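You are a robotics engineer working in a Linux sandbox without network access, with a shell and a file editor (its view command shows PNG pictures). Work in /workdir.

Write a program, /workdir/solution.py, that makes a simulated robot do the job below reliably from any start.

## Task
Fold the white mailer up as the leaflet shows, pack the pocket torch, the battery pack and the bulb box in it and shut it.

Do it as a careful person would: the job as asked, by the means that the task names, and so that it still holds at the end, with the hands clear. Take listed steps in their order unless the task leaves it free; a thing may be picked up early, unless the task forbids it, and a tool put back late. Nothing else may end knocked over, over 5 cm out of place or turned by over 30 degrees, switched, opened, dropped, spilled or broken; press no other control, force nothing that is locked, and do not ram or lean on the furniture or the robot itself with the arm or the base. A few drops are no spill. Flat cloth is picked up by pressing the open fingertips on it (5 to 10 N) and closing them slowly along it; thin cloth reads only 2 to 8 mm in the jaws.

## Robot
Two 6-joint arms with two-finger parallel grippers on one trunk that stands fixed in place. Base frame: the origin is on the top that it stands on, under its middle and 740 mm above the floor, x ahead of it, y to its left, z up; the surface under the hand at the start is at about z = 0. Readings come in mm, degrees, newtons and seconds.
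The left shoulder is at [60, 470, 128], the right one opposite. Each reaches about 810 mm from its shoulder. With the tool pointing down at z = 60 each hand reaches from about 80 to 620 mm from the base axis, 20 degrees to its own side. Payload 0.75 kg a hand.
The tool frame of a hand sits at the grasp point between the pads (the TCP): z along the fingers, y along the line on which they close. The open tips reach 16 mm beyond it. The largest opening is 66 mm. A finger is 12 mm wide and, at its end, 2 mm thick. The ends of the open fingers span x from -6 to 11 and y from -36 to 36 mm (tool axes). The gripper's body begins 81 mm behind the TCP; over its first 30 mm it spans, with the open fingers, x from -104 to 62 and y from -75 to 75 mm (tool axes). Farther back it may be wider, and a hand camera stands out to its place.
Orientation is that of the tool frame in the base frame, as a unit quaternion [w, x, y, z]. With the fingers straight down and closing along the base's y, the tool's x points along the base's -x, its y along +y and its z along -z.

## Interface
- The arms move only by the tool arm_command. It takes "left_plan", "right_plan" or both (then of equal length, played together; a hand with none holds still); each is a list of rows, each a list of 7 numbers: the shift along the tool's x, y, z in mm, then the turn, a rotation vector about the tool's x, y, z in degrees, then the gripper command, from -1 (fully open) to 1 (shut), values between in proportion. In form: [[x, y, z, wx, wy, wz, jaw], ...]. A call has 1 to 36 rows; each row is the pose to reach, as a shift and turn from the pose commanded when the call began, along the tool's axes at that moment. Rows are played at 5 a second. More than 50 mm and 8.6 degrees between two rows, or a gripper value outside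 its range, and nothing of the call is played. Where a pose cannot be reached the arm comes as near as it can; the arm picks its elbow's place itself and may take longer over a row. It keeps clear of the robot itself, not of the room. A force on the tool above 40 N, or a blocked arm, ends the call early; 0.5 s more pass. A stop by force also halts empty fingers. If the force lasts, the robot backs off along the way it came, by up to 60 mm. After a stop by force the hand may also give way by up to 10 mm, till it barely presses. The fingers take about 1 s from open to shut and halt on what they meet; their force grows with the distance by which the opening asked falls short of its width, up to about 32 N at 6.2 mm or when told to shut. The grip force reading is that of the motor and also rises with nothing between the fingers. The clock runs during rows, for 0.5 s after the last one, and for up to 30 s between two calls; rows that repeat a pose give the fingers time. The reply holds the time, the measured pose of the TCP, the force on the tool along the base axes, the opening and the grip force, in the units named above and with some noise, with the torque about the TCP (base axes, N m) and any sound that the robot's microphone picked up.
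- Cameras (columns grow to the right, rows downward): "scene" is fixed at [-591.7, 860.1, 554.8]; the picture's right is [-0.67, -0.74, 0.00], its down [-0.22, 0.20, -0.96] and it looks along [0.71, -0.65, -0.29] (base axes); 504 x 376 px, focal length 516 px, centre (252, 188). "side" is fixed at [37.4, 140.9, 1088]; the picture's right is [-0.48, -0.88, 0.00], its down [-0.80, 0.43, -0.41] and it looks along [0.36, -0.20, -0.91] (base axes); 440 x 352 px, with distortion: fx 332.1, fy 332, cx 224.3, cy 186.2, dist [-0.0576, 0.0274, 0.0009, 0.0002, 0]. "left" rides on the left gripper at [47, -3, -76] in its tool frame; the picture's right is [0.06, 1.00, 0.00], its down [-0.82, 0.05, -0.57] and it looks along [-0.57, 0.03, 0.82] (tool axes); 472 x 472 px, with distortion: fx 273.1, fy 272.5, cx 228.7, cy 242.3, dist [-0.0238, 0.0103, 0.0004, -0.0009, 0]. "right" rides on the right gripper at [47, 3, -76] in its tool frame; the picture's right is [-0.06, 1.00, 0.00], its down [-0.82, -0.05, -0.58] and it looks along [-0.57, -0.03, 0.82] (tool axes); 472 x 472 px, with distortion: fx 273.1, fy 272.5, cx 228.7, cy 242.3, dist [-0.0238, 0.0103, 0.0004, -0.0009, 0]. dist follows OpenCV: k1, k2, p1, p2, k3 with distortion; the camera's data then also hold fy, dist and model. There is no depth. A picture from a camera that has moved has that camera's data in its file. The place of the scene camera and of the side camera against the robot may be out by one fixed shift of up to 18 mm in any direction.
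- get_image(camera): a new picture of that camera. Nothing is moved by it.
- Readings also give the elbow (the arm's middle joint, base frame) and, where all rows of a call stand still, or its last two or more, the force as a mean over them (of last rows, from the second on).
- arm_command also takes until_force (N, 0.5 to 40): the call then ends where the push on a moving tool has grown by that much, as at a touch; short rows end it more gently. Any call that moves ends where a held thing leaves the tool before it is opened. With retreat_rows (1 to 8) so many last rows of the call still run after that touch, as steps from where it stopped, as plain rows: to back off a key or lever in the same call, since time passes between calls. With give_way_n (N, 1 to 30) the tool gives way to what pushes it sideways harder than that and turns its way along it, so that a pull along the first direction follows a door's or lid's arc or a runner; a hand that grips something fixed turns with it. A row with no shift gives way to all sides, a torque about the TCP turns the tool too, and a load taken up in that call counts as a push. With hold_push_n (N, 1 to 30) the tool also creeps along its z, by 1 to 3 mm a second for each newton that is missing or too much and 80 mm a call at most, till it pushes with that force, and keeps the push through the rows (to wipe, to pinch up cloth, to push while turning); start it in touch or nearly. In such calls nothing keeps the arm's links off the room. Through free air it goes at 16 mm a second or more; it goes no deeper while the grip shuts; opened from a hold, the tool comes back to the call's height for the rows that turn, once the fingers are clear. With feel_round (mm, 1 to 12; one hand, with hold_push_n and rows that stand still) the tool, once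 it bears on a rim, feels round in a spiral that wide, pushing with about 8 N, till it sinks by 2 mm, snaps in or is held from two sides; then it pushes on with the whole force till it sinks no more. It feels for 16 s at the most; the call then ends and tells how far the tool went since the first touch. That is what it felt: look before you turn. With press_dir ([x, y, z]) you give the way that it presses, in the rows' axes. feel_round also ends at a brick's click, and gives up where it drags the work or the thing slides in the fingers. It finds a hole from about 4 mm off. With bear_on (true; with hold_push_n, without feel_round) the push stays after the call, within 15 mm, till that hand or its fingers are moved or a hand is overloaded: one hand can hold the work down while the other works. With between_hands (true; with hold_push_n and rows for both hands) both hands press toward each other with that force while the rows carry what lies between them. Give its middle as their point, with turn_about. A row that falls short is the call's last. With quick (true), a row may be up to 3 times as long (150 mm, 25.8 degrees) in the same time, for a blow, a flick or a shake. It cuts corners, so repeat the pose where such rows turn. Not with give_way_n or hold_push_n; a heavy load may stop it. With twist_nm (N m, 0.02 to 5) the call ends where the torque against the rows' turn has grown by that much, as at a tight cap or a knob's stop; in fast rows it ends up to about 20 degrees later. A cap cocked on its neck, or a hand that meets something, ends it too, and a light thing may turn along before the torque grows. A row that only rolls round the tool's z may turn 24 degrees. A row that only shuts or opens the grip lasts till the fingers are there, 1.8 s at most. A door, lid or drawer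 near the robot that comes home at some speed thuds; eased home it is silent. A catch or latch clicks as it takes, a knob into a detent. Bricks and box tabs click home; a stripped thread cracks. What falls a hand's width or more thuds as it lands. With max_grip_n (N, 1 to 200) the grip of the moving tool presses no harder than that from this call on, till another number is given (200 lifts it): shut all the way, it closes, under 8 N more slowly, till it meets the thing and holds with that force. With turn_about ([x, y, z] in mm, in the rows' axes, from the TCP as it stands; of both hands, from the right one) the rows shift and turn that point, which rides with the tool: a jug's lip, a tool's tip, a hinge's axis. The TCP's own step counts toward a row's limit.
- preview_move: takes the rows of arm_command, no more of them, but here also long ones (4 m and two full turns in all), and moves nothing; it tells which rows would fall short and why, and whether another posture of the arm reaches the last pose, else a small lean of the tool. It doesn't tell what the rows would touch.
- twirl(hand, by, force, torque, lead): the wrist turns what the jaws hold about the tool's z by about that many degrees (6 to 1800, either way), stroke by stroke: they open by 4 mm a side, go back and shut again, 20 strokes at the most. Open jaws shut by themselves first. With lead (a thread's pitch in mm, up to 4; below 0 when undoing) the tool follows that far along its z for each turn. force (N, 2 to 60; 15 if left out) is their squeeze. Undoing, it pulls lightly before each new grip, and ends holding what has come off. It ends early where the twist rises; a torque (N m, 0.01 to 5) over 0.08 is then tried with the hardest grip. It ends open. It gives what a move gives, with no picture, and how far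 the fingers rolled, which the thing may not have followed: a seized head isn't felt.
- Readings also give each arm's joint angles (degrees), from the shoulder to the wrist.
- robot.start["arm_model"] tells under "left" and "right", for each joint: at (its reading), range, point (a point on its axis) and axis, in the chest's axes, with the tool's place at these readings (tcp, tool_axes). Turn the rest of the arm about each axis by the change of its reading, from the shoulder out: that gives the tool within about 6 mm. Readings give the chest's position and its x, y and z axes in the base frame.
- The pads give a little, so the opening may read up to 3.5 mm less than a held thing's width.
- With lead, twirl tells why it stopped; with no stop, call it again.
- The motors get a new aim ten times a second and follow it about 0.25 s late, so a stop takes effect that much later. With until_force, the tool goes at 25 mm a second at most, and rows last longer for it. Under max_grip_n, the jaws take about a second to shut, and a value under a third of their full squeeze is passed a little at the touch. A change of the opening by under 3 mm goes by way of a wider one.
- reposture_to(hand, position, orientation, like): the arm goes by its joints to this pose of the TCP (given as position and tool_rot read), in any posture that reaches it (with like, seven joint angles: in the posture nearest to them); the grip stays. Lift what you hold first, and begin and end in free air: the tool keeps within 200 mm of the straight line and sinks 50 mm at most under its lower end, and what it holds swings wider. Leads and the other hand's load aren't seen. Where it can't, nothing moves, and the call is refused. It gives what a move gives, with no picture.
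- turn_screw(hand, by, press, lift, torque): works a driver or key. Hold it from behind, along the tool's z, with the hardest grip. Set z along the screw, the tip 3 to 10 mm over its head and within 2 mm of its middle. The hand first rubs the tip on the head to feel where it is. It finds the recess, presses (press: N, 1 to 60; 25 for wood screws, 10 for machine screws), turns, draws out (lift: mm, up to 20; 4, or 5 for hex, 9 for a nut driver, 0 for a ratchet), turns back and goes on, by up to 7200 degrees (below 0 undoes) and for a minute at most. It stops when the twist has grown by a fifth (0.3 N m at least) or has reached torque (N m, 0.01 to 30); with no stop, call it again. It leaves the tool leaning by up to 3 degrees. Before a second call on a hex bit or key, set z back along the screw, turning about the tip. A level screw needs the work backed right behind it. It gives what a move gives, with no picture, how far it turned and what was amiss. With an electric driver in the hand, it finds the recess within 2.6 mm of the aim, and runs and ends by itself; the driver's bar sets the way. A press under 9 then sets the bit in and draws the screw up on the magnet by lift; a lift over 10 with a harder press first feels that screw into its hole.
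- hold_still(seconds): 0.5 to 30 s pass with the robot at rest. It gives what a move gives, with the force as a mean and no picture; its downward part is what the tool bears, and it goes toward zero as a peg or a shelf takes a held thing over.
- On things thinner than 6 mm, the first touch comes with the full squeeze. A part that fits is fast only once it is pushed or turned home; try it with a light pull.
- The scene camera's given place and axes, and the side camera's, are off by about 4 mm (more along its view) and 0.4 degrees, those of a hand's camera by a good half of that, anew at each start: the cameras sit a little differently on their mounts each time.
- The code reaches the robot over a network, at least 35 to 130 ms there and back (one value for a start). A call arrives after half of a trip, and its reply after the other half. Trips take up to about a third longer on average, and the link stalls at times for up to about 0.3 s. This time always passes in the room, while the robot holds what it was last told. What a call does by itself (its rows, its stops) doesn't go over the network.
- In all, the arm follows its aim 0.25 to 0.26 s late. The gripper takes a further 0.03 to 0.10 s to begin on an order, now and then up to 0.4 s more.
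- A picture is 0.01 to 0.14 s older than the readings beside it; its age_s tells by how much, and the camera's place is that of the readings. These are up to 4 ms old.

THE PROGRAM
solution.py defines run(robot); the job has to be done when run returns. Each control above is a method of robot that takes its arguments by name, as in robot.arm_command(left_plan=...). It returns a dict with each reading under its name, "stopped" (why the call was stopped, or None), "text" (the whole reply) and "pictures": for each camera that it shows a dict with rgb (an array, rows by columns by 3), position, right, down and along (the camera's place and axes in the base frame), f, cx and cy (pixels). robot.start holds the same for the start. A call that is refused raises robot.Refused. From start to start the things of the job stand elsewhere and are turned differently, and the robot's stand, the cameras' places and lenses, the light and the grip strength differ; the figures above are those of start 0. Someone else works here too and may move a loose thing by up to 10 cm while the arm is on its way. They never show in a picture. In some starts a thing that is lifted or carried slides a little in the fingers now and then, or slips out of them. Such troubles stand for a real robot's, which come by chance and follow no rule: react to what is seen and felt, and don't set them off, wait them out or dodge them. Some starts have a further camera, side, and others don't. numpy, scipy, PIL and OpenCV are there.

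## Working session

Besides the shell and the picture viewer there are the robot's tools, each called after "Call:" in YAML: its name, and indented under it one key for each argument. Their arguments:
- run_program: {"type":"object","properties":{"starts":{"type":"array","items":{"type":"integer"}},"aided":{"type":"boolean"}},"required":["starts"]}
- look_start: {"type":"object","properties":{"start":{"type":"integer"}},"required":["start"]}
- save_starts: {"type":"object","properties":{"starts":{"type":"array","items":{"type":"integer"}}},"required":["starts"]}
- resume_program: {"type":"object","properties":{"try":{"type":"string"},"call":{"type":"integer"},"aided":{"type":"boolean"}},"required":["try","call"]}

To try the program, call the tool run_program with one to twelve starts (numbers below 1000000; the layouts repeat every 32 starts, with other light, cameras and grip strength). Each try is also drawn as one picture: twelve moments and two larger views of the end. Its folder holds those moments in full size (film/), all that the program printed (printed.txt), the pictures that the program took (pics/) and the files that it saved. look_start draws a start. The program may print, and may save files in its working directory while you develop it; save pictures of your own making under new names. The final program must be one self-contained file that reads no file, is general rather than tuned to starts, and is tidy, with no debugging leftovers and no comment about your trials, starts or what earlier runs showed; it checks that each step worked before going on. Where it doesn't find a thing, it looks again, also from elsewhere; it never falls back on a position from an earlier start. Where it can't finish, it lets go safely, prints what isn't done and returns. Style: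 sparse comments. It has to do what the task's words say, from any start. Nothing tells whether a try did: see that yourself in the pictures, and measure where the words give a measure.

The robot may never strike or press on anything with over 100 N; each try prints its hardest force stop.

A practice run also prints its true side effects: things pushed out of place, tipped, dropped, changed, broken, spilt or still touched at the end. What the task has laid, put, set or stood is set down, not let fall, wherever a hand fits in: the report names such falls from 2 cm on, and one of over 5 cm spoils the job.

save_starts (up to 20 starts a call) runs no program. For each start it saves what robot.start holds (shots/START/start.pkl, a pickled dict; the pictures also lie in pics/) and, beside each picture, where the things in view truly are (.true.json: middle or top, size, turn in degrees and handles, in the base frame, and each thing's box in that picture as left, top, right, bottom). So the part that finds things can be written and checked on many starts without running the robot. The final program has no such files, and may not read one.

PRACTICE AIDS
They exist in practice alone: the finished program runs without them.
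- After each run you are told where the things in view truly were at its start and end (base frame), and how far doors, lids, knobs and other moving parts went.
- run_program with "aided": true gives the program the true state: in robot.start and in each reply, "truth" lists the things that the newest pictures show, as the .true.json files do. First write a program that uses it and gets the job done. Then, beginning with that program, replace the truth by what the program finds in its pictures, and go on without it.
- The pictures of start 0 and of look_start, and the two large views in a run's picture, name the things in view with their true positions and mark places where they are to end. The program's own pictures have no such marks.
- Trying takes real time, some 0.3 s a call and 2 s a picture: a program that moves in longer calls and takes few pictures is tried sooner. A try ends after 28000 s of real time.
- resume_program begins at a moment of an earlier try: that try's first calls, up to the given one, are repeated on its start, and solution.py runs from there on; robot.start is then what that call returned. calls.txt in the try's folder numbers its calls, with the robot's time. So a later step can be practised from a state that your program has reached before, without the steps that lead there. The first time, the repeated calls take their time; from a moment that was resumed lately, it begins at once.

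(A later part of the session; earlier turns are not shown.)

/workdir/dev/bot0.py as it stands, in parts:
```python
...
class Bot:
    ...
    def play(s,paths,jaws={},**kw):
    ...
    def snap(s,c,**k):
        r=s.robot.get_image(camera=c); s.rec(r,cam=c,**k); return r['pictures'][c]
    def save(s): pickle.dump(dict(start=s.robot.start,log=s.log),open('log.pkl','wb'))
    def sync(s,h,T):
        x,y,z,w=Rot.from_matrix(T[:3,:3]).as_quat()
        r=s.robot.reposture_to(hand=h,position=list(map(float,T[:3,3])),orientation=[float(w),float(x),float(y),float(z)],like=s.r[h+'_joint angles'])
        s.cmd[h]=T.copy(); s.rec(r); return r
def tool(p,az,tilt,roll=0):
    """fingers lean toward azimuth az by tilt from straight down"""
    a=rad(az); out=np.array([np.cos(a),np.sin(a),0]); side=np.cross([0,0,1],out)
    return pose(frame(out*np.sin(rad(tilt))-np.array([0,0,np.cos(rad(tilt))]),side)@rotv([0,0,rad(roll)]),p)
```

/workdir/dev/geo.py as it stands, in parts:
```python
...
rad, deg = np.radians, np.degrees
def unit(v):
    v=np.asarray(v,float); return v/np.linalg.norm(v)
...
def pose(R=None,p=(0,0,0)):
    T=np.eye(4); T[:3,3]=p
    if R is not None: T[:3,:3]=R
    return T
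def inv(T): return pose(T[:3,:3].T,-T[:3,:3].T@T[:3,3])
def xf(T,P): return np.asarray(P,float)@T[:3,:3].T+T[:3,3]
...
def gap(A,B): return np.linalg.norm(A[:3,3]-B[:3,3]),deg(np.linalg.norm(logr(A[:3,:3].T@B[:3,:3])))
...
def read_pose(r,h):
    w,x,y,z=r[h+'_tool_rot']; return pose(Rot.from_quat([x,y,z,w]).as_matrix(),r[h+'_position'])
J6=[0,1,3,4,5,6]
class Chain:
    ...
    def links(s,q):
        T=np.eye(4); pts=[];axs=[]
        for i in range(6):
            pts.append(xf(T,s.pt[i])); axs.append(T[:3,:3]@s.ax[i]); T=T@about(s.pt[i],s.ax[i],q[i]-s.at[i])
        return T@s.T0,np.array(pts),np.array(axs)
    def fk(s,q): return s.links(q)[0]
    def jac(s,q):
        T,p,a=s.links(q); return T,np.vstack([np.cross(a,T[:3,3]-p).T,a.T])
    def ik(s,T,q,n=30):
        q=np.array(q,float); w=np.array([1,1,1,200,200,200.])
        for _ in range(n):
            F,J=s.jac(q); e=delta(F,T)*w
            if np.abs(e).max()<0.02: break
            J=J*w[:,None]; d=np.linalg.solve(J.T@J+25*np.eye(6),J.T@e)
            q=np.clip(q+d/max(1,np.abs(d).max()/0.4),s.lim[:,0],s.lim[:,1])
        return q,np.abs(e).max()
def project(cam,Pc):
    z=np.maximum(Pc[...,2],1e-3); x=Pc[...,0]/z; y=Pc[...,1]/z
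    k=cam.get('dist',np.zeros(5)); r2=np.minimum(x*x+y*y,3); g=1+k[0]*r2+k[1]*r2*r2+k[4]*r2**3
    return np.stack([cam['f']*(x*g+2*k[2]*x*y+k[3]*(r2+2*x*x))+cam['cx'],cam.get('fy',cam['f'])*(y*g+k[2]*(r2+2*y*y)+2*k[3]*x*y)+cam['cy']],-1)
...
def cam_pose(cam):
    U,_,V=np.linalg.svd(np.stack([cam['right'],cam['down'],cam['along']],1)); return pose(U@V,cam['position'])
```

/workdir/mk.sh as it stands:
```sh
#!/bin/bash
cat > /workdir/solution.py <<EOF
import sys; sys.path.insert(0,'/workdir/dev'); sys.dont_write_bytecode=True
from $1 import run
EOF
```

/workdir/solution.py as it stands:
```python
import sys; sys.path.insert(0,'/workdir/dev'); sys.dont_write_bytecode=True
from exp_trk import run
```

View /workdir/pics/a.png

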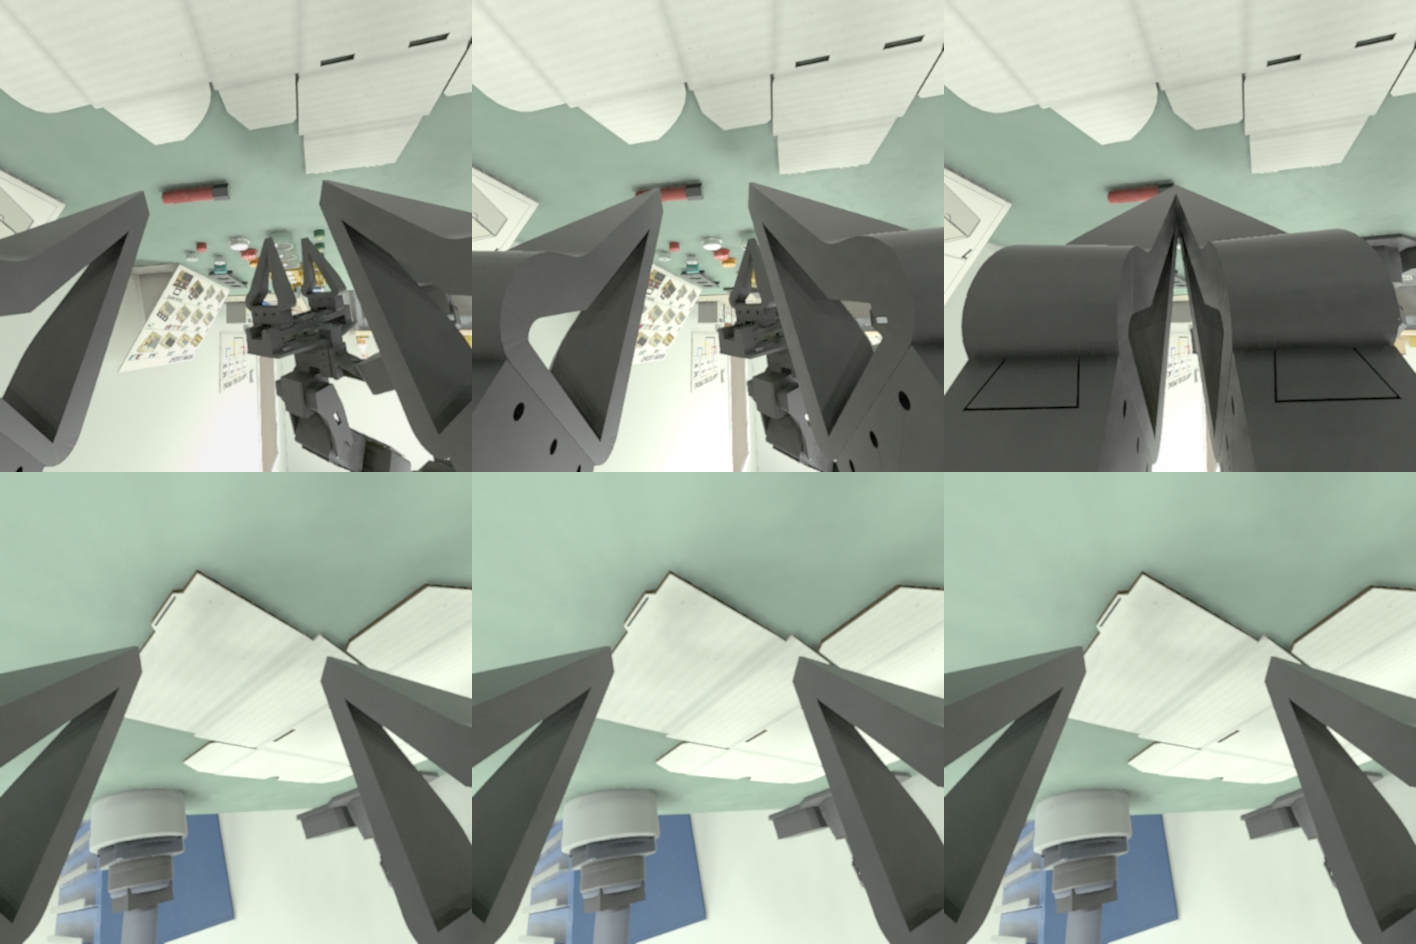

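```bash
cd /workdir/dev; cat > t7.py <<'E'
import pickle
from model import *
np.set_printoptions(suppress=True,precision=2,linewidth=200)
for s in [22]:
  L=pickle.load(open(f'../runs/006_start{s}/log.pkl','rb')); h='right'
  base=set(L['log'][3]['r'])
  for i,e in enumerate(L['log']):
    for l in e['r']['text'].split('\n'):
        if not l.startswith(('left_','right_','chest','clock','taken')) and 'joints allow' not in l: print(i,l)
  print(L['log'][8]['r']['left_joint angles'],L['log'][7]['r']['left_joint angles'])
  ch=Chain(L['start'],h); qp=ch.at; X=[];Y=[]
  for e in L['log'][:30]:
    r=e['r']
    if 'cam' in e: continue
    T=read_pose(r,h)
    qr,_=ch.ik(T,rad(np.array(r[h+'_joint angles']))[J6]); qc,_=ch.ik(e['cmd'][h],qr)
    print(np.round(deg(qc-qp),1),deg(qc-qr),np.round(T[:3,3]-e['cmd'][h][:3,3],1),r[h+'_ft_force'])
    qp=qc
E
python3 t7.py
```

```text
8 right hand out of reach, approached as far as the arm can: row 3 (row 3: the arm can't take that pose from this posture; short by 5.0 mm and 2.0 degrees)
[46.7, -4.5, 0.0, 129.1, 42.0, 34.9, -38.7] [46.8, -1.2, 0.0, 124.9, 30.1, 38.1, -47.3]
[ 0.   0.1 -0.  -0.1  0.   0. ] [0. 0. 0. 0. 0. 0.] [0. 0. 0.] [1.3, 0.9, 1.4]
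[ 48.3   2.   27.3   7.9 -65.  -17.6] [ 0.41 -0.19 -0.02 -0.12 -0.63 -0.07] [ 0.8 -2.8 -2.6] [0.5, 1.0, 3.2]
[ 0. -0.  0. -0. -0.  0.] [ 0.41 -0.24 -0.28 -0.3  -0.16  0.  ] [ 0.7 -2.8 -3.7] [0.5, 0.4, 2.1]
[  8.    5.8  -0.3 -71.   -2.6 100.7] [ 0.36 -0.23 -1.12 -0.02  0.28  0.16] [-1.2 -6.  -9. ] [-0.9, -4.5, 0.8]
[ 0.  0.  0. -0. -0.  0.] [ 0.26 -0.31 -1.04  0.32  0.1  -0.13] [-1.  -5.6 -8.8] [-0.8, -3.5, 0.0]
[-0.6  0.5 -0.2 -0.5 -0.6  0.1] [-0.28 -0.23 -1.11  0.18  0.05 -0.15] [-4.4 -3.6 -8.8] [-2.9, -4.1, 0.2]
[ 0.5  0.2 -0.9  1.3  0.7 -1.1] [ 0.27 -0.12 -1.19  0.01  0.26 -0.05] [-1.7 -5.9 -8.6] [-2.1, -4.7, 0.1]
[ 0.1 -0.  -0.   0.1  0.1 -0. ] [ 0.36 -0.18 -1.15  0.06  0.29 -0.15] [-1.1 -6.  -8.8] [-1.9, -4.8, -1.9]
[-13.    1.5  14.    3.7 -43.8 -25.8] [ -7.     1.97   4.93  37.58 -21.39 -49.61] [18.3  0.8 15.3] [2.0, 5.6, -1.7]
[-0.1  0.6  0.1  1.7 -0.4 -1.8] [ -7.11   2.65   4.76  51.84 -21.91 -63.86] [17.4  0.9 18.7] [2.1, 3.0, 0.0]
[   2.2   -1.4    0.3 -118.2   26.8  115.1] [ -4.89   1.06   5.03 -59.59   4.11  44.14] [22.2 -1.3 20.9] [-0.6, -0.6, 1.1]
[-0.3 -0.2  0.3  0.   0.1  0. ] [ -5.21   0.89   4.98 -57.52   4.07  42.01] [21.1 -0.9 19.5] [1.1, 0.6, 0.9]
[ 12.   -2.2 -27.3 152.9  31.4 -67.3] [ -2.13  -5.93  10.32   8.68 -15.37 -14.52] [21.5 -1.  13.1] [-2.2, -4.7, -1.7]
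[-0. -0.  0.  0. -0. -0.] [ -2.15  -5.98  10.41   8.71 -15.44 -14.68] [21.6 -0.8 13.3] [-2.4, -5.9, -1.6]
[-1.   0.7  1.  -0.  -2.  -0.4] [ -2.41  -5.55  11.1    8.57 -15.84 -14.98] [20.9  2.  19.4] [-0.1, 0.8, 3.0]
[-0.5 -0.5  1.3  0.  -0.9 -0.2] [ -2.71  -5.96  10.62   8.78 -15.81 -15.53] [19.2  2.1 13.5] [2.7, 4.4, 1.1]
[ 0.1  0.1 -0.2  0.   0.2 -0. ] [ -2.64  -5.89  10.38   8.82 -15.63 -15.55] [19.2  1.3 12.7] [0.9, 4.6, -0.2]
[-12.3  -2.    3.8  41.5  -0.2 -73.9] [ -4.86  -2.28   7.14  22.16  -6.23 -32.37] [16.3  3.4 14.2] [2.6, 5.4, 0.2]
[-1.   0.3  1.6  1.7 -1.4 -2.6] [ -5.06  -1.48   6.38  23.32  -5.79 -33.79] [14.   1.4 14.5] [2.4, 4.3, 0.9]
[-0.1 -0.2 -0.3 -0.2  0.5  0.1] [ -5.18  -1.6    6.08  23.15  -5.37 -33.65] [13.3  1.6 12.5] [1.0, 3.7, -1.7]
[-0.3 -0.2  0.   0.1  0.3 -0.3] [ -5.22  -1.46   6.1   23.12  -5.44 -33.71] [13.1  1.3 13.4] [1.2, 4.0, -0.8]
[ 20.6  -4.5  15.6 -60.2 -15.7 106.5] [ -4.44  -5.62  11.36   4.58 -18.82 -14.1 ] [19.6 13.2 19.9] [0.7, -0.7, 1.9]
[-0.  0. -0.  0.  0. -0.] [ -4.38  -5.62  11.33   4.35 -18.78 -13.9 ] [19.5 12.9 19.4] [0.8, -0.2, 1.5]
[ 0.9  0.1  1.3 -3.5 -0.5  4.3] [ -4.18  -5.58  11.46   2.11 -19.28 -11.76] [20.6 12.  19.6] [1.1, 1.1, 1.5]
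[-1.   0.3 -0.3  1.  -0.6 -1.7] [ -5.1   -5.28  11.19   3.21 -19.32 -13.4 ] [16.1 13.6 20.1] [-1.3, 1.2, 1.5]
[-0.1  0.4  0.1 -0.7 -0.4  0.7] [ -5.06  -5.12  11.11   2.62 -19.41 -12.69] [16.  12.9 20. ] [0.3, 0.7, 2.5]
[ -6.8  -7.9   4.4 -62.3 -11.8  -9.1] [ -9.05  -5.21  10.16 -34.9  -22.76  25.59] [14.8 12.7 15.6] [2.3, 5.3, -0.2]
[ 0.2  0.4 -1.2  7.4  0.  -7.3] [ -8.76  -4.82   9.24 -28.49 -22.68  19.88] [13.3  9.1 12.4] [-2.1, -1.5, -2.8]
[ 0.1 -0.1  0.   0.8  0.  -0.8] [ -8.73  -4.96   9.24 -27.3  -22.67  18.76] [13.8  9.4 12.3] [-1.3, -1.9, -2.3]
[-0.4  0.2  0.2 -4.2 -0.3  4. ] [ -8.84  -4.77   9.56 -31.74 -22.83  23.23] [14.   9.8 14.3] [-1.4, 0.0, -0.7]
```

```bash
cd /workdir/dev; cat > exp_trk.py <<'E'
from bot0 import *
def run(robot):
    b=Bot(robot); rng=np.random.default_rng(1)
    def goq(A,hold=1):
        P={}
        Q={}
        for h,T in A.items():
            ch=b.chain[h]; q0,_=ch.ik(b.cmd[h],b.q(h)); q1,e=ch.ik(T,q0); Q[h]=(q0,q1)
        n=int(max(np.ceil(deg(np.abs(q1-q0))/[3,3,3,4,4,5]).max() for q0,q1 in Q.values()))
        while True:
            P={h:[b.chain[h].fk(q0+(q1-q0)*i/n) for i in range(n+1)] for h,(q0,q1) in Q.items()}
            if all(gap(a,c)[1]<8 and gap(a,c)[0]<45 for p in P.values() for a,c in zip(p,p[1:])): break
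            n+=1
        b.play({h:p[1:]+[p[-1]]*hold for h,p in P.items()})
    try:
        A={'left':tool([280,110,130],-60,25),'right':tool([280,-150,130],60,25)}
        for h in A: b.sync(h,A[h])
        for i in range(45):
            big=i%3==0; P={}
            if big:
              for h,s in(('left',1),('right',-1)):
                while True:
                    T=tool(np.array([280,80*s,130])+rng.uniform(-1,1,3)*[90,40,60],-s*rng.uniform(0,130),rng.uniform(5,50),rng.uniform(-90,90))
                    T[1,3]+=s*40
                    q,e=b.chain[h].ik(T,b.q(h))
                    if e<.1 and q[4]>.4 and q[1]>-.2 and abs(q[5])<2.8: A[h]=T; break
            else: A={h:pose(T[:3,:3],T[:3,3]+rng.normal(size=3)*[0,6,3][i%3]) for h,T in A.items()}
            goq(A)
        A={'left':tool([280,130,130],-90,25),'right':tool([280,-130,130],90,25)}
        goq(A)
        b.play({h:[A[h]]*5 for h in A},{'left':-1,'right':-1})
        for roll in (0,-90):
            A={'left':tool([280,70,140],-90,30),'right':tool([280,-70,70],90,0,roll)}
            goq(A); b.snap('left')
            b.play({h:[A[h]]*5 for h in A},{'right':1}); b.snap('left'); b.play({h:[A[h]]*5 for h in A},{'right':-1})
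    finally: b.save()
E
cd ..; ./mk.sh exp_trk
```

```text
(no output)
```

Call:
run_program:
  starts: [22,7]

```text
start 22: the program ran to its end; ended at 129 s after 59 calls; force stops 0; side effects: none; picture: runs/007_start22/film.png
truly, at the start (base frame, mm): white mailer middle [209.0, -131.0, 2.0], turned -94.0 degrees; pocket torch middle [409.0, 81.0, 9.0], turned 174.0 degrees; white mailer inside top [213.0, -131.0, 3.0], turned -94.0 degrees; battery pack middle [303.0, -429.0, 8.0], turned 161.0 degrees; bulb box middle [581.0, -428.0, 8.0], turned 178.0 degrees; lens disc middle [408.0, 435.0, 9.0], turned -90.0 degrees; reflector cup middle [328.0, 435.0, 12.0], turned -90.0 degrees; driver block middle [503.0, 440.0, 13.0], turned -90.0 degrees; lens disc middle [408.0, 360.0, 9.0], turned -90.0 degrees; alloy thumb nut middle [483.0, 380.0, 9.0], turned 90.0 degrees; reflector cup middle [328.0, 360.0, 12.0], turned -90.0 degrees; lamp module middle [258.0, 435.0, 8.0], turned -90.0 degrees; lamp module middle [258.0, 360.0, 8.0], turned -90.0 degrees; lens disc middle [408.0, 285.0, 9.0], turned -90.0 degrees; alloy thumb nut middle [533.0, 335.0, 9.0], turned 90.0 degrees; reflector cup middle [328.0, 285.0, 12.0], turned -90.0 degrees
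truly, at the end (base frame, mm): white mailer middle [209.0, -131.0, 2.0], turned -94.0 degrees; pocket torch middle [409.0, 81.0, 9.0], turned 174.0 degrees; white mailer inside top [213.0, -131.0, 3.0], turned -94.0 degrees; battery pack middle [303.0, -429.0, 8.0], turned 161.0 degrees; bulb box middle [581.0, -428.0, 8.0], turned 178.0 degrees; white mailer left back ear middle [298.0, -29.0, 2.0], turned to 0.0 degrees (shut 90.0, open 0.0); white mailer back wall middle [293.0, -137.0, 2.0], turned to -0.0 degrees (shut 90.0, open 0.0); white mailer left outer wall middle [217.0, -11.0, 2.0], turned to -0.0 degrees (shut 90.0, open 0.0); white mailer left wall top middle [219.0, 24.0, 2.0], turned to 0.0 degrees (shut 90.0, open 0.0); white mailer left lid wing middle [381.0, -42.0, 2.0], turned to 0.0 degrees (shut 90.0, open 0.0); white mailer lid middle [375.0, -142.0, 2.0], turned to -0.0 degrees (shut 90.0, open 0.0); white mailer left inner wall middle [221.0, 58.0, 2.0], turned to 0.0 degrees (shut 90.0, open 0.0); white mailer left front ear middle [133.0, -18.0, 2.0], turned to -0.0 degrees (shut 90.0, open 0.0); white mailer front wall middle [125.0, -126.0, 2.0], turned to 0.0 degrees (shut 90.0, open 0.0); white mailer right back ear middle [284.0, -244.0, 2.0], turned to 0.0 degrees (shut 90.0, open 0.0); white mailer tuck flap middle [453.0, -147.0, 2.0], turned to -0.0 degrees (shut 90.0, open 0.0)
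truly, parts that move: white mailer left inner wall turns from 90 (shut) to 0 (open) degrees: 0 at the start, 0 to 0 on the way, 0 at the end; white mailer left wall top turns from 90 (shut) to 0 (open) degrees: 0 at the start, 0 to 0 on the way, 0 at the end; white mailer left outer wall turns from 90 (shut) to 0 (open) degrees: -0 at the start, -0 to -0 on the way, -0 at the end; white mailer left back ear turns from 90 (shut) to 0 (open) degrees: 0 at the start, 0 to 0 on the way, 0 at the end; white mailer left lid wing turns from 90 (shut) to 0 (open) degrees: 0 at the start, 0 to 0 on the way, 0 at the end; white mailer left front ear turns from 90 (shut) to 0 (open) degrees: -0 at the start, -0 to -0 on the way, -0 at the end; white mailer back wall turns from 90 (shut) to 0 (open) degrees: -0 at the start, -0 to -0 on the way, -0 at the end; white mailer lid turns from 90 (shut) to 0 (open) degrees: -0 at the start, -0 to -0 on the way, -0 at the end

start 7: the program ran to its end; ended at 130 s after 59 calls; force stops 0; side effects: none; picture: runs/007_start7/film.png
truly, at the start (base frame, mm): white mailer middle [253.0, -169.0, 2.0], turned -102.0 degrees; pocket torch middle [201.0, 99.0, 9.0], turned -114.0 degrees; white mailer inside top [257.0, -170.0, 3.0], turned -102.0 degrees; battery pack middle [318.0, -445.0, 8.0], turned 100.0 degrees; bulb box middle [538.0, -445.0, 8.0], turned -146.0 degrees; lens disc middle [408.0, 435.0, 9.0], turned -90.0 degrees; reflector cup middle [328.0, 435.0, 12.0], turned -90.0 degrees; driver block middle [503.0, 440.0, 13.0], turned -90.0 degrees; lens disc middle [408.0, 360.0, 9.0], turned -90.0 degrees; alloy thumb nut middle [483.0, 380.0, 9.0], turned 90.0 degrees; reflector cup middle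 [328.0, 360.0, 12.0], turned -90.0 degrees; lamp module middle [258.0, 435.0, 8.0], turned -90.0 degrees; lamp module middle [258.0, 360.0, 8.0], turned -90.0 degrees; lens disc middle [408.0, 285.0, 9.0], turned -90.0 degrees; alloy thumb nut middle [533.0, 335.0, 9.0], turned 90.0 degrees; reflector cup middle [328.0, 285.0, 12.0], turned -90.0 degrees
truly, at the end (base frame, mm): white mailer middle [253.0, -169.0, 2.0], turned -102.0 degrees; pocket torch middle [201.0, 99.0, 9.0], turned -114.0 degrees; white mailer inside top [257.0, -170.0, 3.0], turned -102.0 degrees; battery pack middle [318.0, -445.0, 8.0], turned 100.0 degrees; bulb box middle [538.0, -445.0, 8.0], turned -146.0 degrees; white mailer left outer wall middle [278.0, -51.0, 2.0], turned to -0.0 degrees (shut 90.0, open 0.0); white mailer left wall top middle [285.0, -17.0, 2.0], turned to 0.0 degrees (shut 90.0, open 0.0); white mailer left back ear middle [356.0, -80.0, 2.0], turned to 0.0 degrees (shut 90.0, open 0.0); white mailer left front ear middle [195.0, -46.0, 2.0], turned to -0.0 degrees (shut 90.0, open 0.0); white mailer left inner wall middle [292.0, 16.0, 2.0], turned to 0.0 degrees (shut 90.0, open 0.0); white mailer back wall middle [336.0, -186.0, 2.0], turned to -0.0 degrees (shut 90.0, open 0.0); white mailer front wall middle [172.0, -152.0, 2.0], turned to 0.0 degrees (shut 90.0, open 0.0); white mailer left lid wing middle [437.0, -105.0, 2.0], turned to 0.0 degrees (shut 90.0, open 0.0); white mailer lid middle [416.0, -203.0, 2.0], turned to -0.0 degrees (shut 90.0, open 0.0); white mailer right outer wall middle [229.0, -286.0, 2.0], turned to -0.0 degrees (shut 90.0, open 0.0); white mailer right back ear middle [312.0, -291.0, 2.0], turned to 0.0 degrees (shut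 90.0, open 0.0)
truly, parts that move: white mailer left inner wall turns from 90 (shut) to 0 (open) degrees: 0 at the start, 0 to 0 on the way, 0 at the end; white mailer left wall top turns from 90 (shut) to 0 (open) degrees: 0 at the start, 0 to 0 on the way, 0 at the end; white mailer left outer wall turns from 90 (shut) to 0 (open) degrees: -0 at the start, -0 to -0 on the way, -0 at the end; white mailer left front ear turns from 90 (shut) to 0 (open) degrees: -0 at the start, -0 to -0 on the way, -0 at the end; white mailer left back ear turns from 90 (shut) to 0 (open) degrees: 0 at the start, 0 to 0 on the way, 0 at the end; white mailer back wall turns from 90 (shut) to 0 (open) degrees: -0 at the start, -0 to -0 on the way, -0 at the end; white mailer front wall turns from 90 (shut) to 0 (open) degrees: 0 at the start, 0 to 0 on the way, 0 at the end; white mailer right back ear turns from 90 (shut) to 0 (open) degrees: 0 at the start, 0 to 0 on the way, 0 at the end
```

```bash
cd /workdir/dev; cat > t6.py <<'E'
import pickle
from model import *
np.set_printoptions(suppress=True,precision=2,linewidth=200)
def grav(ch,q):
    T,p,a=ch.links(q)
    coms=[(1,(p[1]+p[2])/2+0.2*(p[2]-p[1]),.8),(2,(p[2]+p[3])/2,.32),(3,(p[3]+p[4])/2,.41),(4,(p[4]+p[5])/2,.12),(5,xf(T,[-10,0,-95]),.7)]
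    return np.array([sum(np.cross(c-p[i],[0,0,-9.81e-3*m])@a[i] for k,c,m in coms if k>=i) for i in range(6)])
import matplotlib
E
cat > t6.py <<'E'
import pickle
from model import *
np.set_printoptions(suppress=True,precision=2,linewidth=200)
def grav(ch,q):
    T,p,a=ch.links(q)
    coms=[(1,(p[1]+p[2])/2+0.2*(p[2]-p[1]),.8),(2,(p[2]+p[3])/2,.32),(3,(p[3]+p[4])/2,.41),(4,(p[4]+p[5])/2,.12),(5,xf(T,[-10,0,-95]),.7)]
    return np.array([sum(np.cross(c-p[i],[0,0,-9.81e-3*m])@a[i] for k,c,m in coms if k>=i) for i in range(6)])
for s in [22,7]:
 L=pickle.load(open(f'../runs/007_start{s}/log.pkl','rb'))
 for i,e in enumerate(L['log']):
    for l in e['r']['text'].split('\n'):
        if not l.startswith(('left_','right_','chest','clock','taken')) and 'joints allow' not in l: print(i,l)
 for h in ('left','right'):
  ch=Chain(L['start'],h); qp=ch.at; R=[]
  for e in L['log'][2:48]:
    r=e['r']; T=read_pose(r,h)
    qr,_=ch.ik(T,rad(np.array(r[h+'_joint angles']))[J6]); qc,_=ch.ik(e['cmd'][h],qr)
    R.append((deg(qc-qp),deg(qc-qr),grav(ch,qr),T[:3,3]-e['cmd'][h][:3,3],ch.jac(qr)[1])); qp=qc
  dq,E,G,dp,J=map(np.array,zip(*R)); print(s,h,'raw',dp.mean(0),dp.std(0))
  for i in range(6):
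    k=np.abs(dq[:,i])>1.3; A=np.c_[np.ones(k.sum()),G[k,i]-G[k,i].mean(),np.sign(dq[k,i])]
    c=np.linalg.lstsq(A,E[k,i],rcond=1e-3)[0]; print(i,k.sum(),c,'res %.2f'%np.std(A@c-E[k,i]),'G %.2f %.2f'%(G[:,i].mean(),G[:,i].std()))
  if s==22 and h=='left':
    for i in (1,2,4): print(np.c_[dq[:24,i],E[:24,i],G[:24,i]].T)
 if s==22:
  ims=[e['r']['pictures'][e['cam']]['rgb'] for e in L['log'] if 'cam' in e]
  g=lambda a:(255*(a/255.)**.6).astype(np.uint8)
  cv2.imwrite('../pics/a.png',g(np.vstack([np.hstack([cv2.resize(a[150:,100:380],None,fx=1.6,fy=1.6) for a in ims])]))[...,::-1])
E
python3 t6.py
```

```text
22 left raw [-0.86  3.13 -9.16] [2.22 1.62 3.35]
0 14 [-0.03  0.    0.3 ] res 0.20 G 0.00 0.00
1 21 [-0.82 -0.17  0.49] res 0.09 G 5.32 0.74
2 22 [-0.55  0.06  0.39] res 0.18 G 3.64 0.13
3 16 [ 0.12 -0.83  0.19] res 0.14 G -0.10 0.19
4 19 [-0.11 -0.16  0.07] res 0.11 G 0.17 0.11
5 18 [-0.1  -0.17  0.28] res 0.18 G 0.00 0.02
[[ 11.86  -0.14  -0.18   3.96   1.41  -0.06 -17.31  -0.31  -0.36  15.23  -1.66  -0.36 -16.09  -2.46   0.25   4.6    0.59  -0.09   7.    -1.26  -0.27  17.94  -1.     0.48]
 [ -0.4   -0.6   -0.69  -0.5   -0.53  -0.67  -1.05  -1.    -1.05  -0.38  -1.5   -1.49  -1.13  -0.88  -0.6   -0.23  -0.26  -0.4   -0.33  -1.24  -1.17  -0.49  -1.59  -1.05]
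 [  5.46   5.47   5.45   6.25   6.37   6.38   4.54   4.51   4.48   6.07   6.01   5.98   4.04   3.74   3.74   4.54   4.62   4.63   5.01   4.97   4.95   6.74   6.72   6.72]]
[[ 16.86   0.83   0.24 -17.26  -0.05   0.65  16.53   0.02  -0.05  -9.82   1.47   0.33  25.68   2.72  -0.26 -17.15  -0.99   0.78   3.29  -0.53   0.49 -25.81   2.09  -1.41]
 [ -0.7    0.11  -0.1   -0.79  -0.75   0.01  -0.16  -0.32  -0.33  -0.99  -0.23  -0.22  -0.14  -0.28  -0.6   -1.11  -0.95  -0.17  -0.1   -0.67  -0.18  -0.83   0.26  -0.81]
 [  3.33   3.34   3.32   3.74   3.71   3.72   3.66   3.67   3.67   3.72   3.71   3.71   3.55   3.55   3.55   3.88   3.89   3.89   3.52   3.52   3.54   3.56   3.53   3.54]]
[[-32.08  -0.83  -0.17   3.87  -1.37  -0.58   3.     0.24   0.38  -8.71   0.49  -0.18 -18.92  -0.37   0.25   9.89   0.38  -0.65   2.02   1.1   -0.04  18.74  -1.17   0.89]
 [ -0.02  -0.2   -0.01  -0.25  -0.47  -0.49  -0.09   0.2    0.11  -0.01   0.4    0.17  -0.18  -0.08   0.23   0.    -0.3   -0.41  -0.03   0.11  -0.02  -0.02  -0.51   0.01]
 [  0.01   0.02   0.02   0.16   0.16   0.17   0.1    0.1    0.1    0.13   0.13   0.13   0.21   0.22   0.21   0.36   0.36   0.37   0.16   0.15   0.16   0.07   0.06   0.06]]
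22 right raw [-0.87 -1.94 -9.12] [2.04 1.93 3.45]
0 14 [-0.04  0.    0.37] res 0.08 G 0.00 0.00
1 18 [-0.77 -0.14  0.59] res 0.08 G 5.34 0.80
2 20 [-0.55  0.15  0.44] res 0.23 G 3.65 0.21
3 17 [ 0.09 -0.32  0.21] res 0.19 G -0.07 0.26
4 16 [-0.06 -0.58  0.04] res 0.11 G 0.15 0.15
5 18 [-0.11  3.27  0.34] res 0.19 G -0.00 0.02
7 left raw [-0.79  2.95 -9.41] [2.32 1.61 3.65]
0 14 [-0.07  0.    0.35] res 0.21 G 0.00 0.00
1 21 [-0.85 -0.18  0.63] res 0.09 G 5.32 0.74
2 22 [-0.54  0.67  0.4 ] res 0.21 G 3.64 0.13
3 16 [ 0.13 -0.99  0.16] res 0.23 G -0.10 0.19
4 19 [-0.05 -0.4   0.03] res 0.14 G 0.17 0.11
5 18 [-0.03  1.17  0.34] res 0.33 G 0.00 0.02
7 right raw [-1.03 -1.9  -9.23] [1.64 1.73 3.7 ]
0 14 [-0.05  0.    0.22] res 0.16 G 0.00 0.00
1 18 [-0.81 -0.25  0.58] res 0.19 G 5.34 0.81
2 20 [-0.48 -0.25  0.39] res 0.19 G 3.65 0.21
3 17 [ 0.18 -1.09  0.12] res 0.23 G -0.07 0.26
4 16 [-0.07 -0.56  0.17] res 0.17 G 0.15 0.15
5 18 [-0.13 -8.58  0.33] res 0.24 G -0.00 0.02
```

View /workdir/pics/a.png

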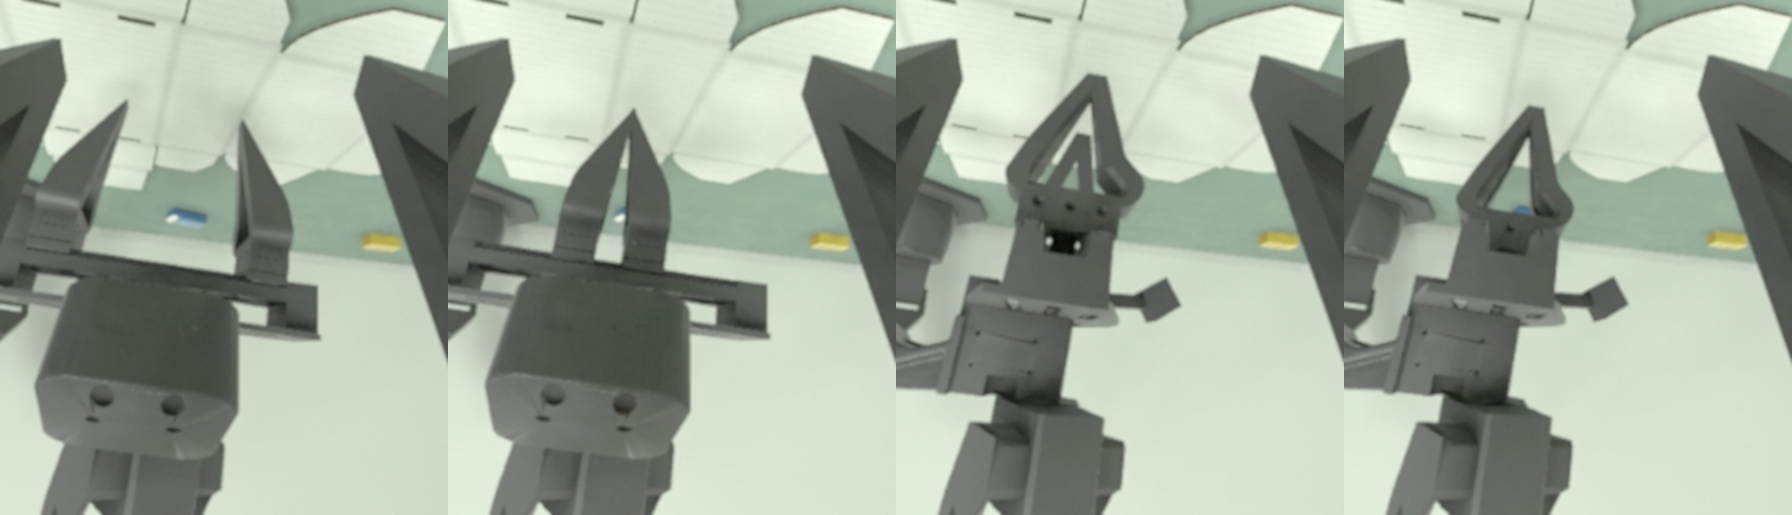

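```bash
cd /workdir/dev; cat > t8.py <<'E'
import pickle,glob,os
from model import *
from scipy.optimize import least_squares
from scipy.sparse import lil_matrix
np.set_printoptions(suppress=True,precision=2,linewidth=200)
obs=[]; ids={}
for f in sorted(glob.glob('../shots/*/start.pkl')):
    d=pickle.load(open(f,'rb')); s=f.split('/')[2]
    for h in ('left','right'): obs.append((ids.setdefault((s,h),len(ids)),d['pictures'][h],inv(read_pose(d,h))@cam_pose(d['pictures'][h]),66.))
for s in (22,7):
    L=pickle.load(open(f'../runs/006_start{s}/log.pkl','rb'))
    for e in [e for e in L['log'] if 'cam' in e][2:6]:
        h=e['cam']; cam=e['r']['pictures'][h]; w=e['last'][h+'_width']
        obs+=[(ids[(str(s),h)],cam,inv(read_pose(e['last'],h))@cam_pose(cam),49.5 if w>40 else 33.)]*4
G=np.array([[26,14,-24],[5.5,.8,16],[-3,0,16],[-22,2,-24.]])
def pts(G,w):
    P=[];T=[]
    for sg in (-1,1):
        g=(G+[0,w/2,0])*[1,sg,1]
        for k,ts in ((0,np.linspace(.3,.93,8)),(1,[.3,.5,.7]),(2,np.linspace(.07,.9,8))):
            for t in ts: P.append(g[k]+(g[k+1]-g[k])*t); T.append(unit(g[k+1]-g[k])*sg)
    return np.array(P),np.array(T)
D=np.zeros((len(ids),3))
for R in (22,14,8,4,3):
    M=[]
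    for i,cam,X,w in obs:
        g=gaussian_filter(cam['rgb'][...,1].astype(np.float32),.7); P,T=pts(G,w); I=inv(X)
        uv=project(cam,xf(I,P-D[i])); t=project(cam,xf(I,P+T-D[i]))-uv; t/=np.linalg.norm(t,axis=1)[:,None]; n=np.c_[-t[:,1],t[:,0]]
        s=np.arange(-R-1,R+1.01,.25); S=uv[:,None]+n[:,None]*s[:,None]; pr=map_coordinates(g,[S[...,1],S[...,0]],order=1,mode='nearest')
        d=(pr[:,8:]-pr[:,:-8]); d=d*np.sign(np.median(pr[:,-1]-pr[:,0]))*(np.minimum(pr[:,8:],pr[:,:-8])<95); j=d.argmax(1)
        M.append((n,(uv*n).sum(1)+s[4:-4][j],d.max(1)>20))
    def res(x):
        G=x[:12].reshape(4,3); D=x[12:].reshape(-1,3); o=[]
        for (i,cam,X,w),(n,t,ok) in zip(obs,M): o.append(((project(cam,xf(inv(X),pts(G,w)[0]-D[i]))*n).sum(1)-t)*ok)
        return np.r_[np.concatenate(o),D.ravel()/2.5,(G[[0,3],2]+24)*3,(G[1,2]-G[2,2])*3]
    x0=np.r_[G.ravel(),D.ravel()]; S=lil_matrix((len(res(x0)),len(x0))); S[:,:12]=1
    for k,o in enumerate(obs): S[k*38:k*38+38,12+3*o[0]:15+3*o[0]]=1
    for k in range(D.size): S[len(obs)*38+k,12+k]=1
    f=least_squares(res,x0,jac_sparsity=S,loss='cauchy',f_scale=R/5,max_nfev=15); G=f.x[:12].reshape(4,3); D=f.x[12:].reshape(-1,3)
    print(R,np.median(np.abs(f.fun)),G.ravel(),D.mean(0),D.std(0))
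for k in [(s,h) for s in ('22','7','23') for h in ('right','left')]:
    X=[o[2] for o in obs if o[0]==ids[k]][0]; print(k,D[ids[k]],X[:3,:3].T@D[ids[k]])
E
python3 t8.py
```

```text
22 1.71617227133828 [ 21.32  14.44 -29.92   9.02   0.57  16.32  -0.04  -0.54  14.9  -22.06   6.75 -23.55] [0.01 0.05 0.06] [0.79 0.76 0.32]
14 0.7185905208189922 [ 19.86  14.36 -29.71   8.96   0.65  16.29  -0.41  -0.53  15.43 -20.98   6.61 -23.66] [-0.03  0.08  0.05] [1.22 1.1  0.47]
8 0.5810131122689768 [ 19.85  14.48 -29.8    9.12   0.26  16.03  -0.31  -0.5   15.37 -20.45   6.26 -23.98] [-0.03  0.09  0.06] [1.35 1.2  0.54]
4 0.4597061120032021 [ 19.86  14.61 -29.78   9.07   0.22  16.15  -0.48  -0.43  15.32 -20.26   6.21 -24.08] [-0.02  0.1   0.06] [1.4  1.22 0.59]
3 0.3816225496557024 [ 19.79  14.78 -29.72   8.98   0.25  16.26  -0.67  -0.36  15.32 -20.11   6.05 -24.22] [-0.02  0.1   0.05] [1.43 1.24 0.64]
('22', 'right') [ 0.54 -2.44 -1.59] [-2.47  0.6  -1.53]
('22', 'left') [-2.28 -2.01  1.5 ] [-2.14  0.9   2.47]
('7', 'right') [-1.84  0.76 -0.16] [0.87 1.56 0.9 ]
('7', 'left') [-1.05  2.73  2.12] [ 2.66 -0.23  2.43]
('23', 'right') [-1.66 -1.79 -0.97] [-1.69  2.    0.22]
('23', 'left') [ 0.95 -0.47 -0.28] [-0.41 -0.64 -0.79]
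```

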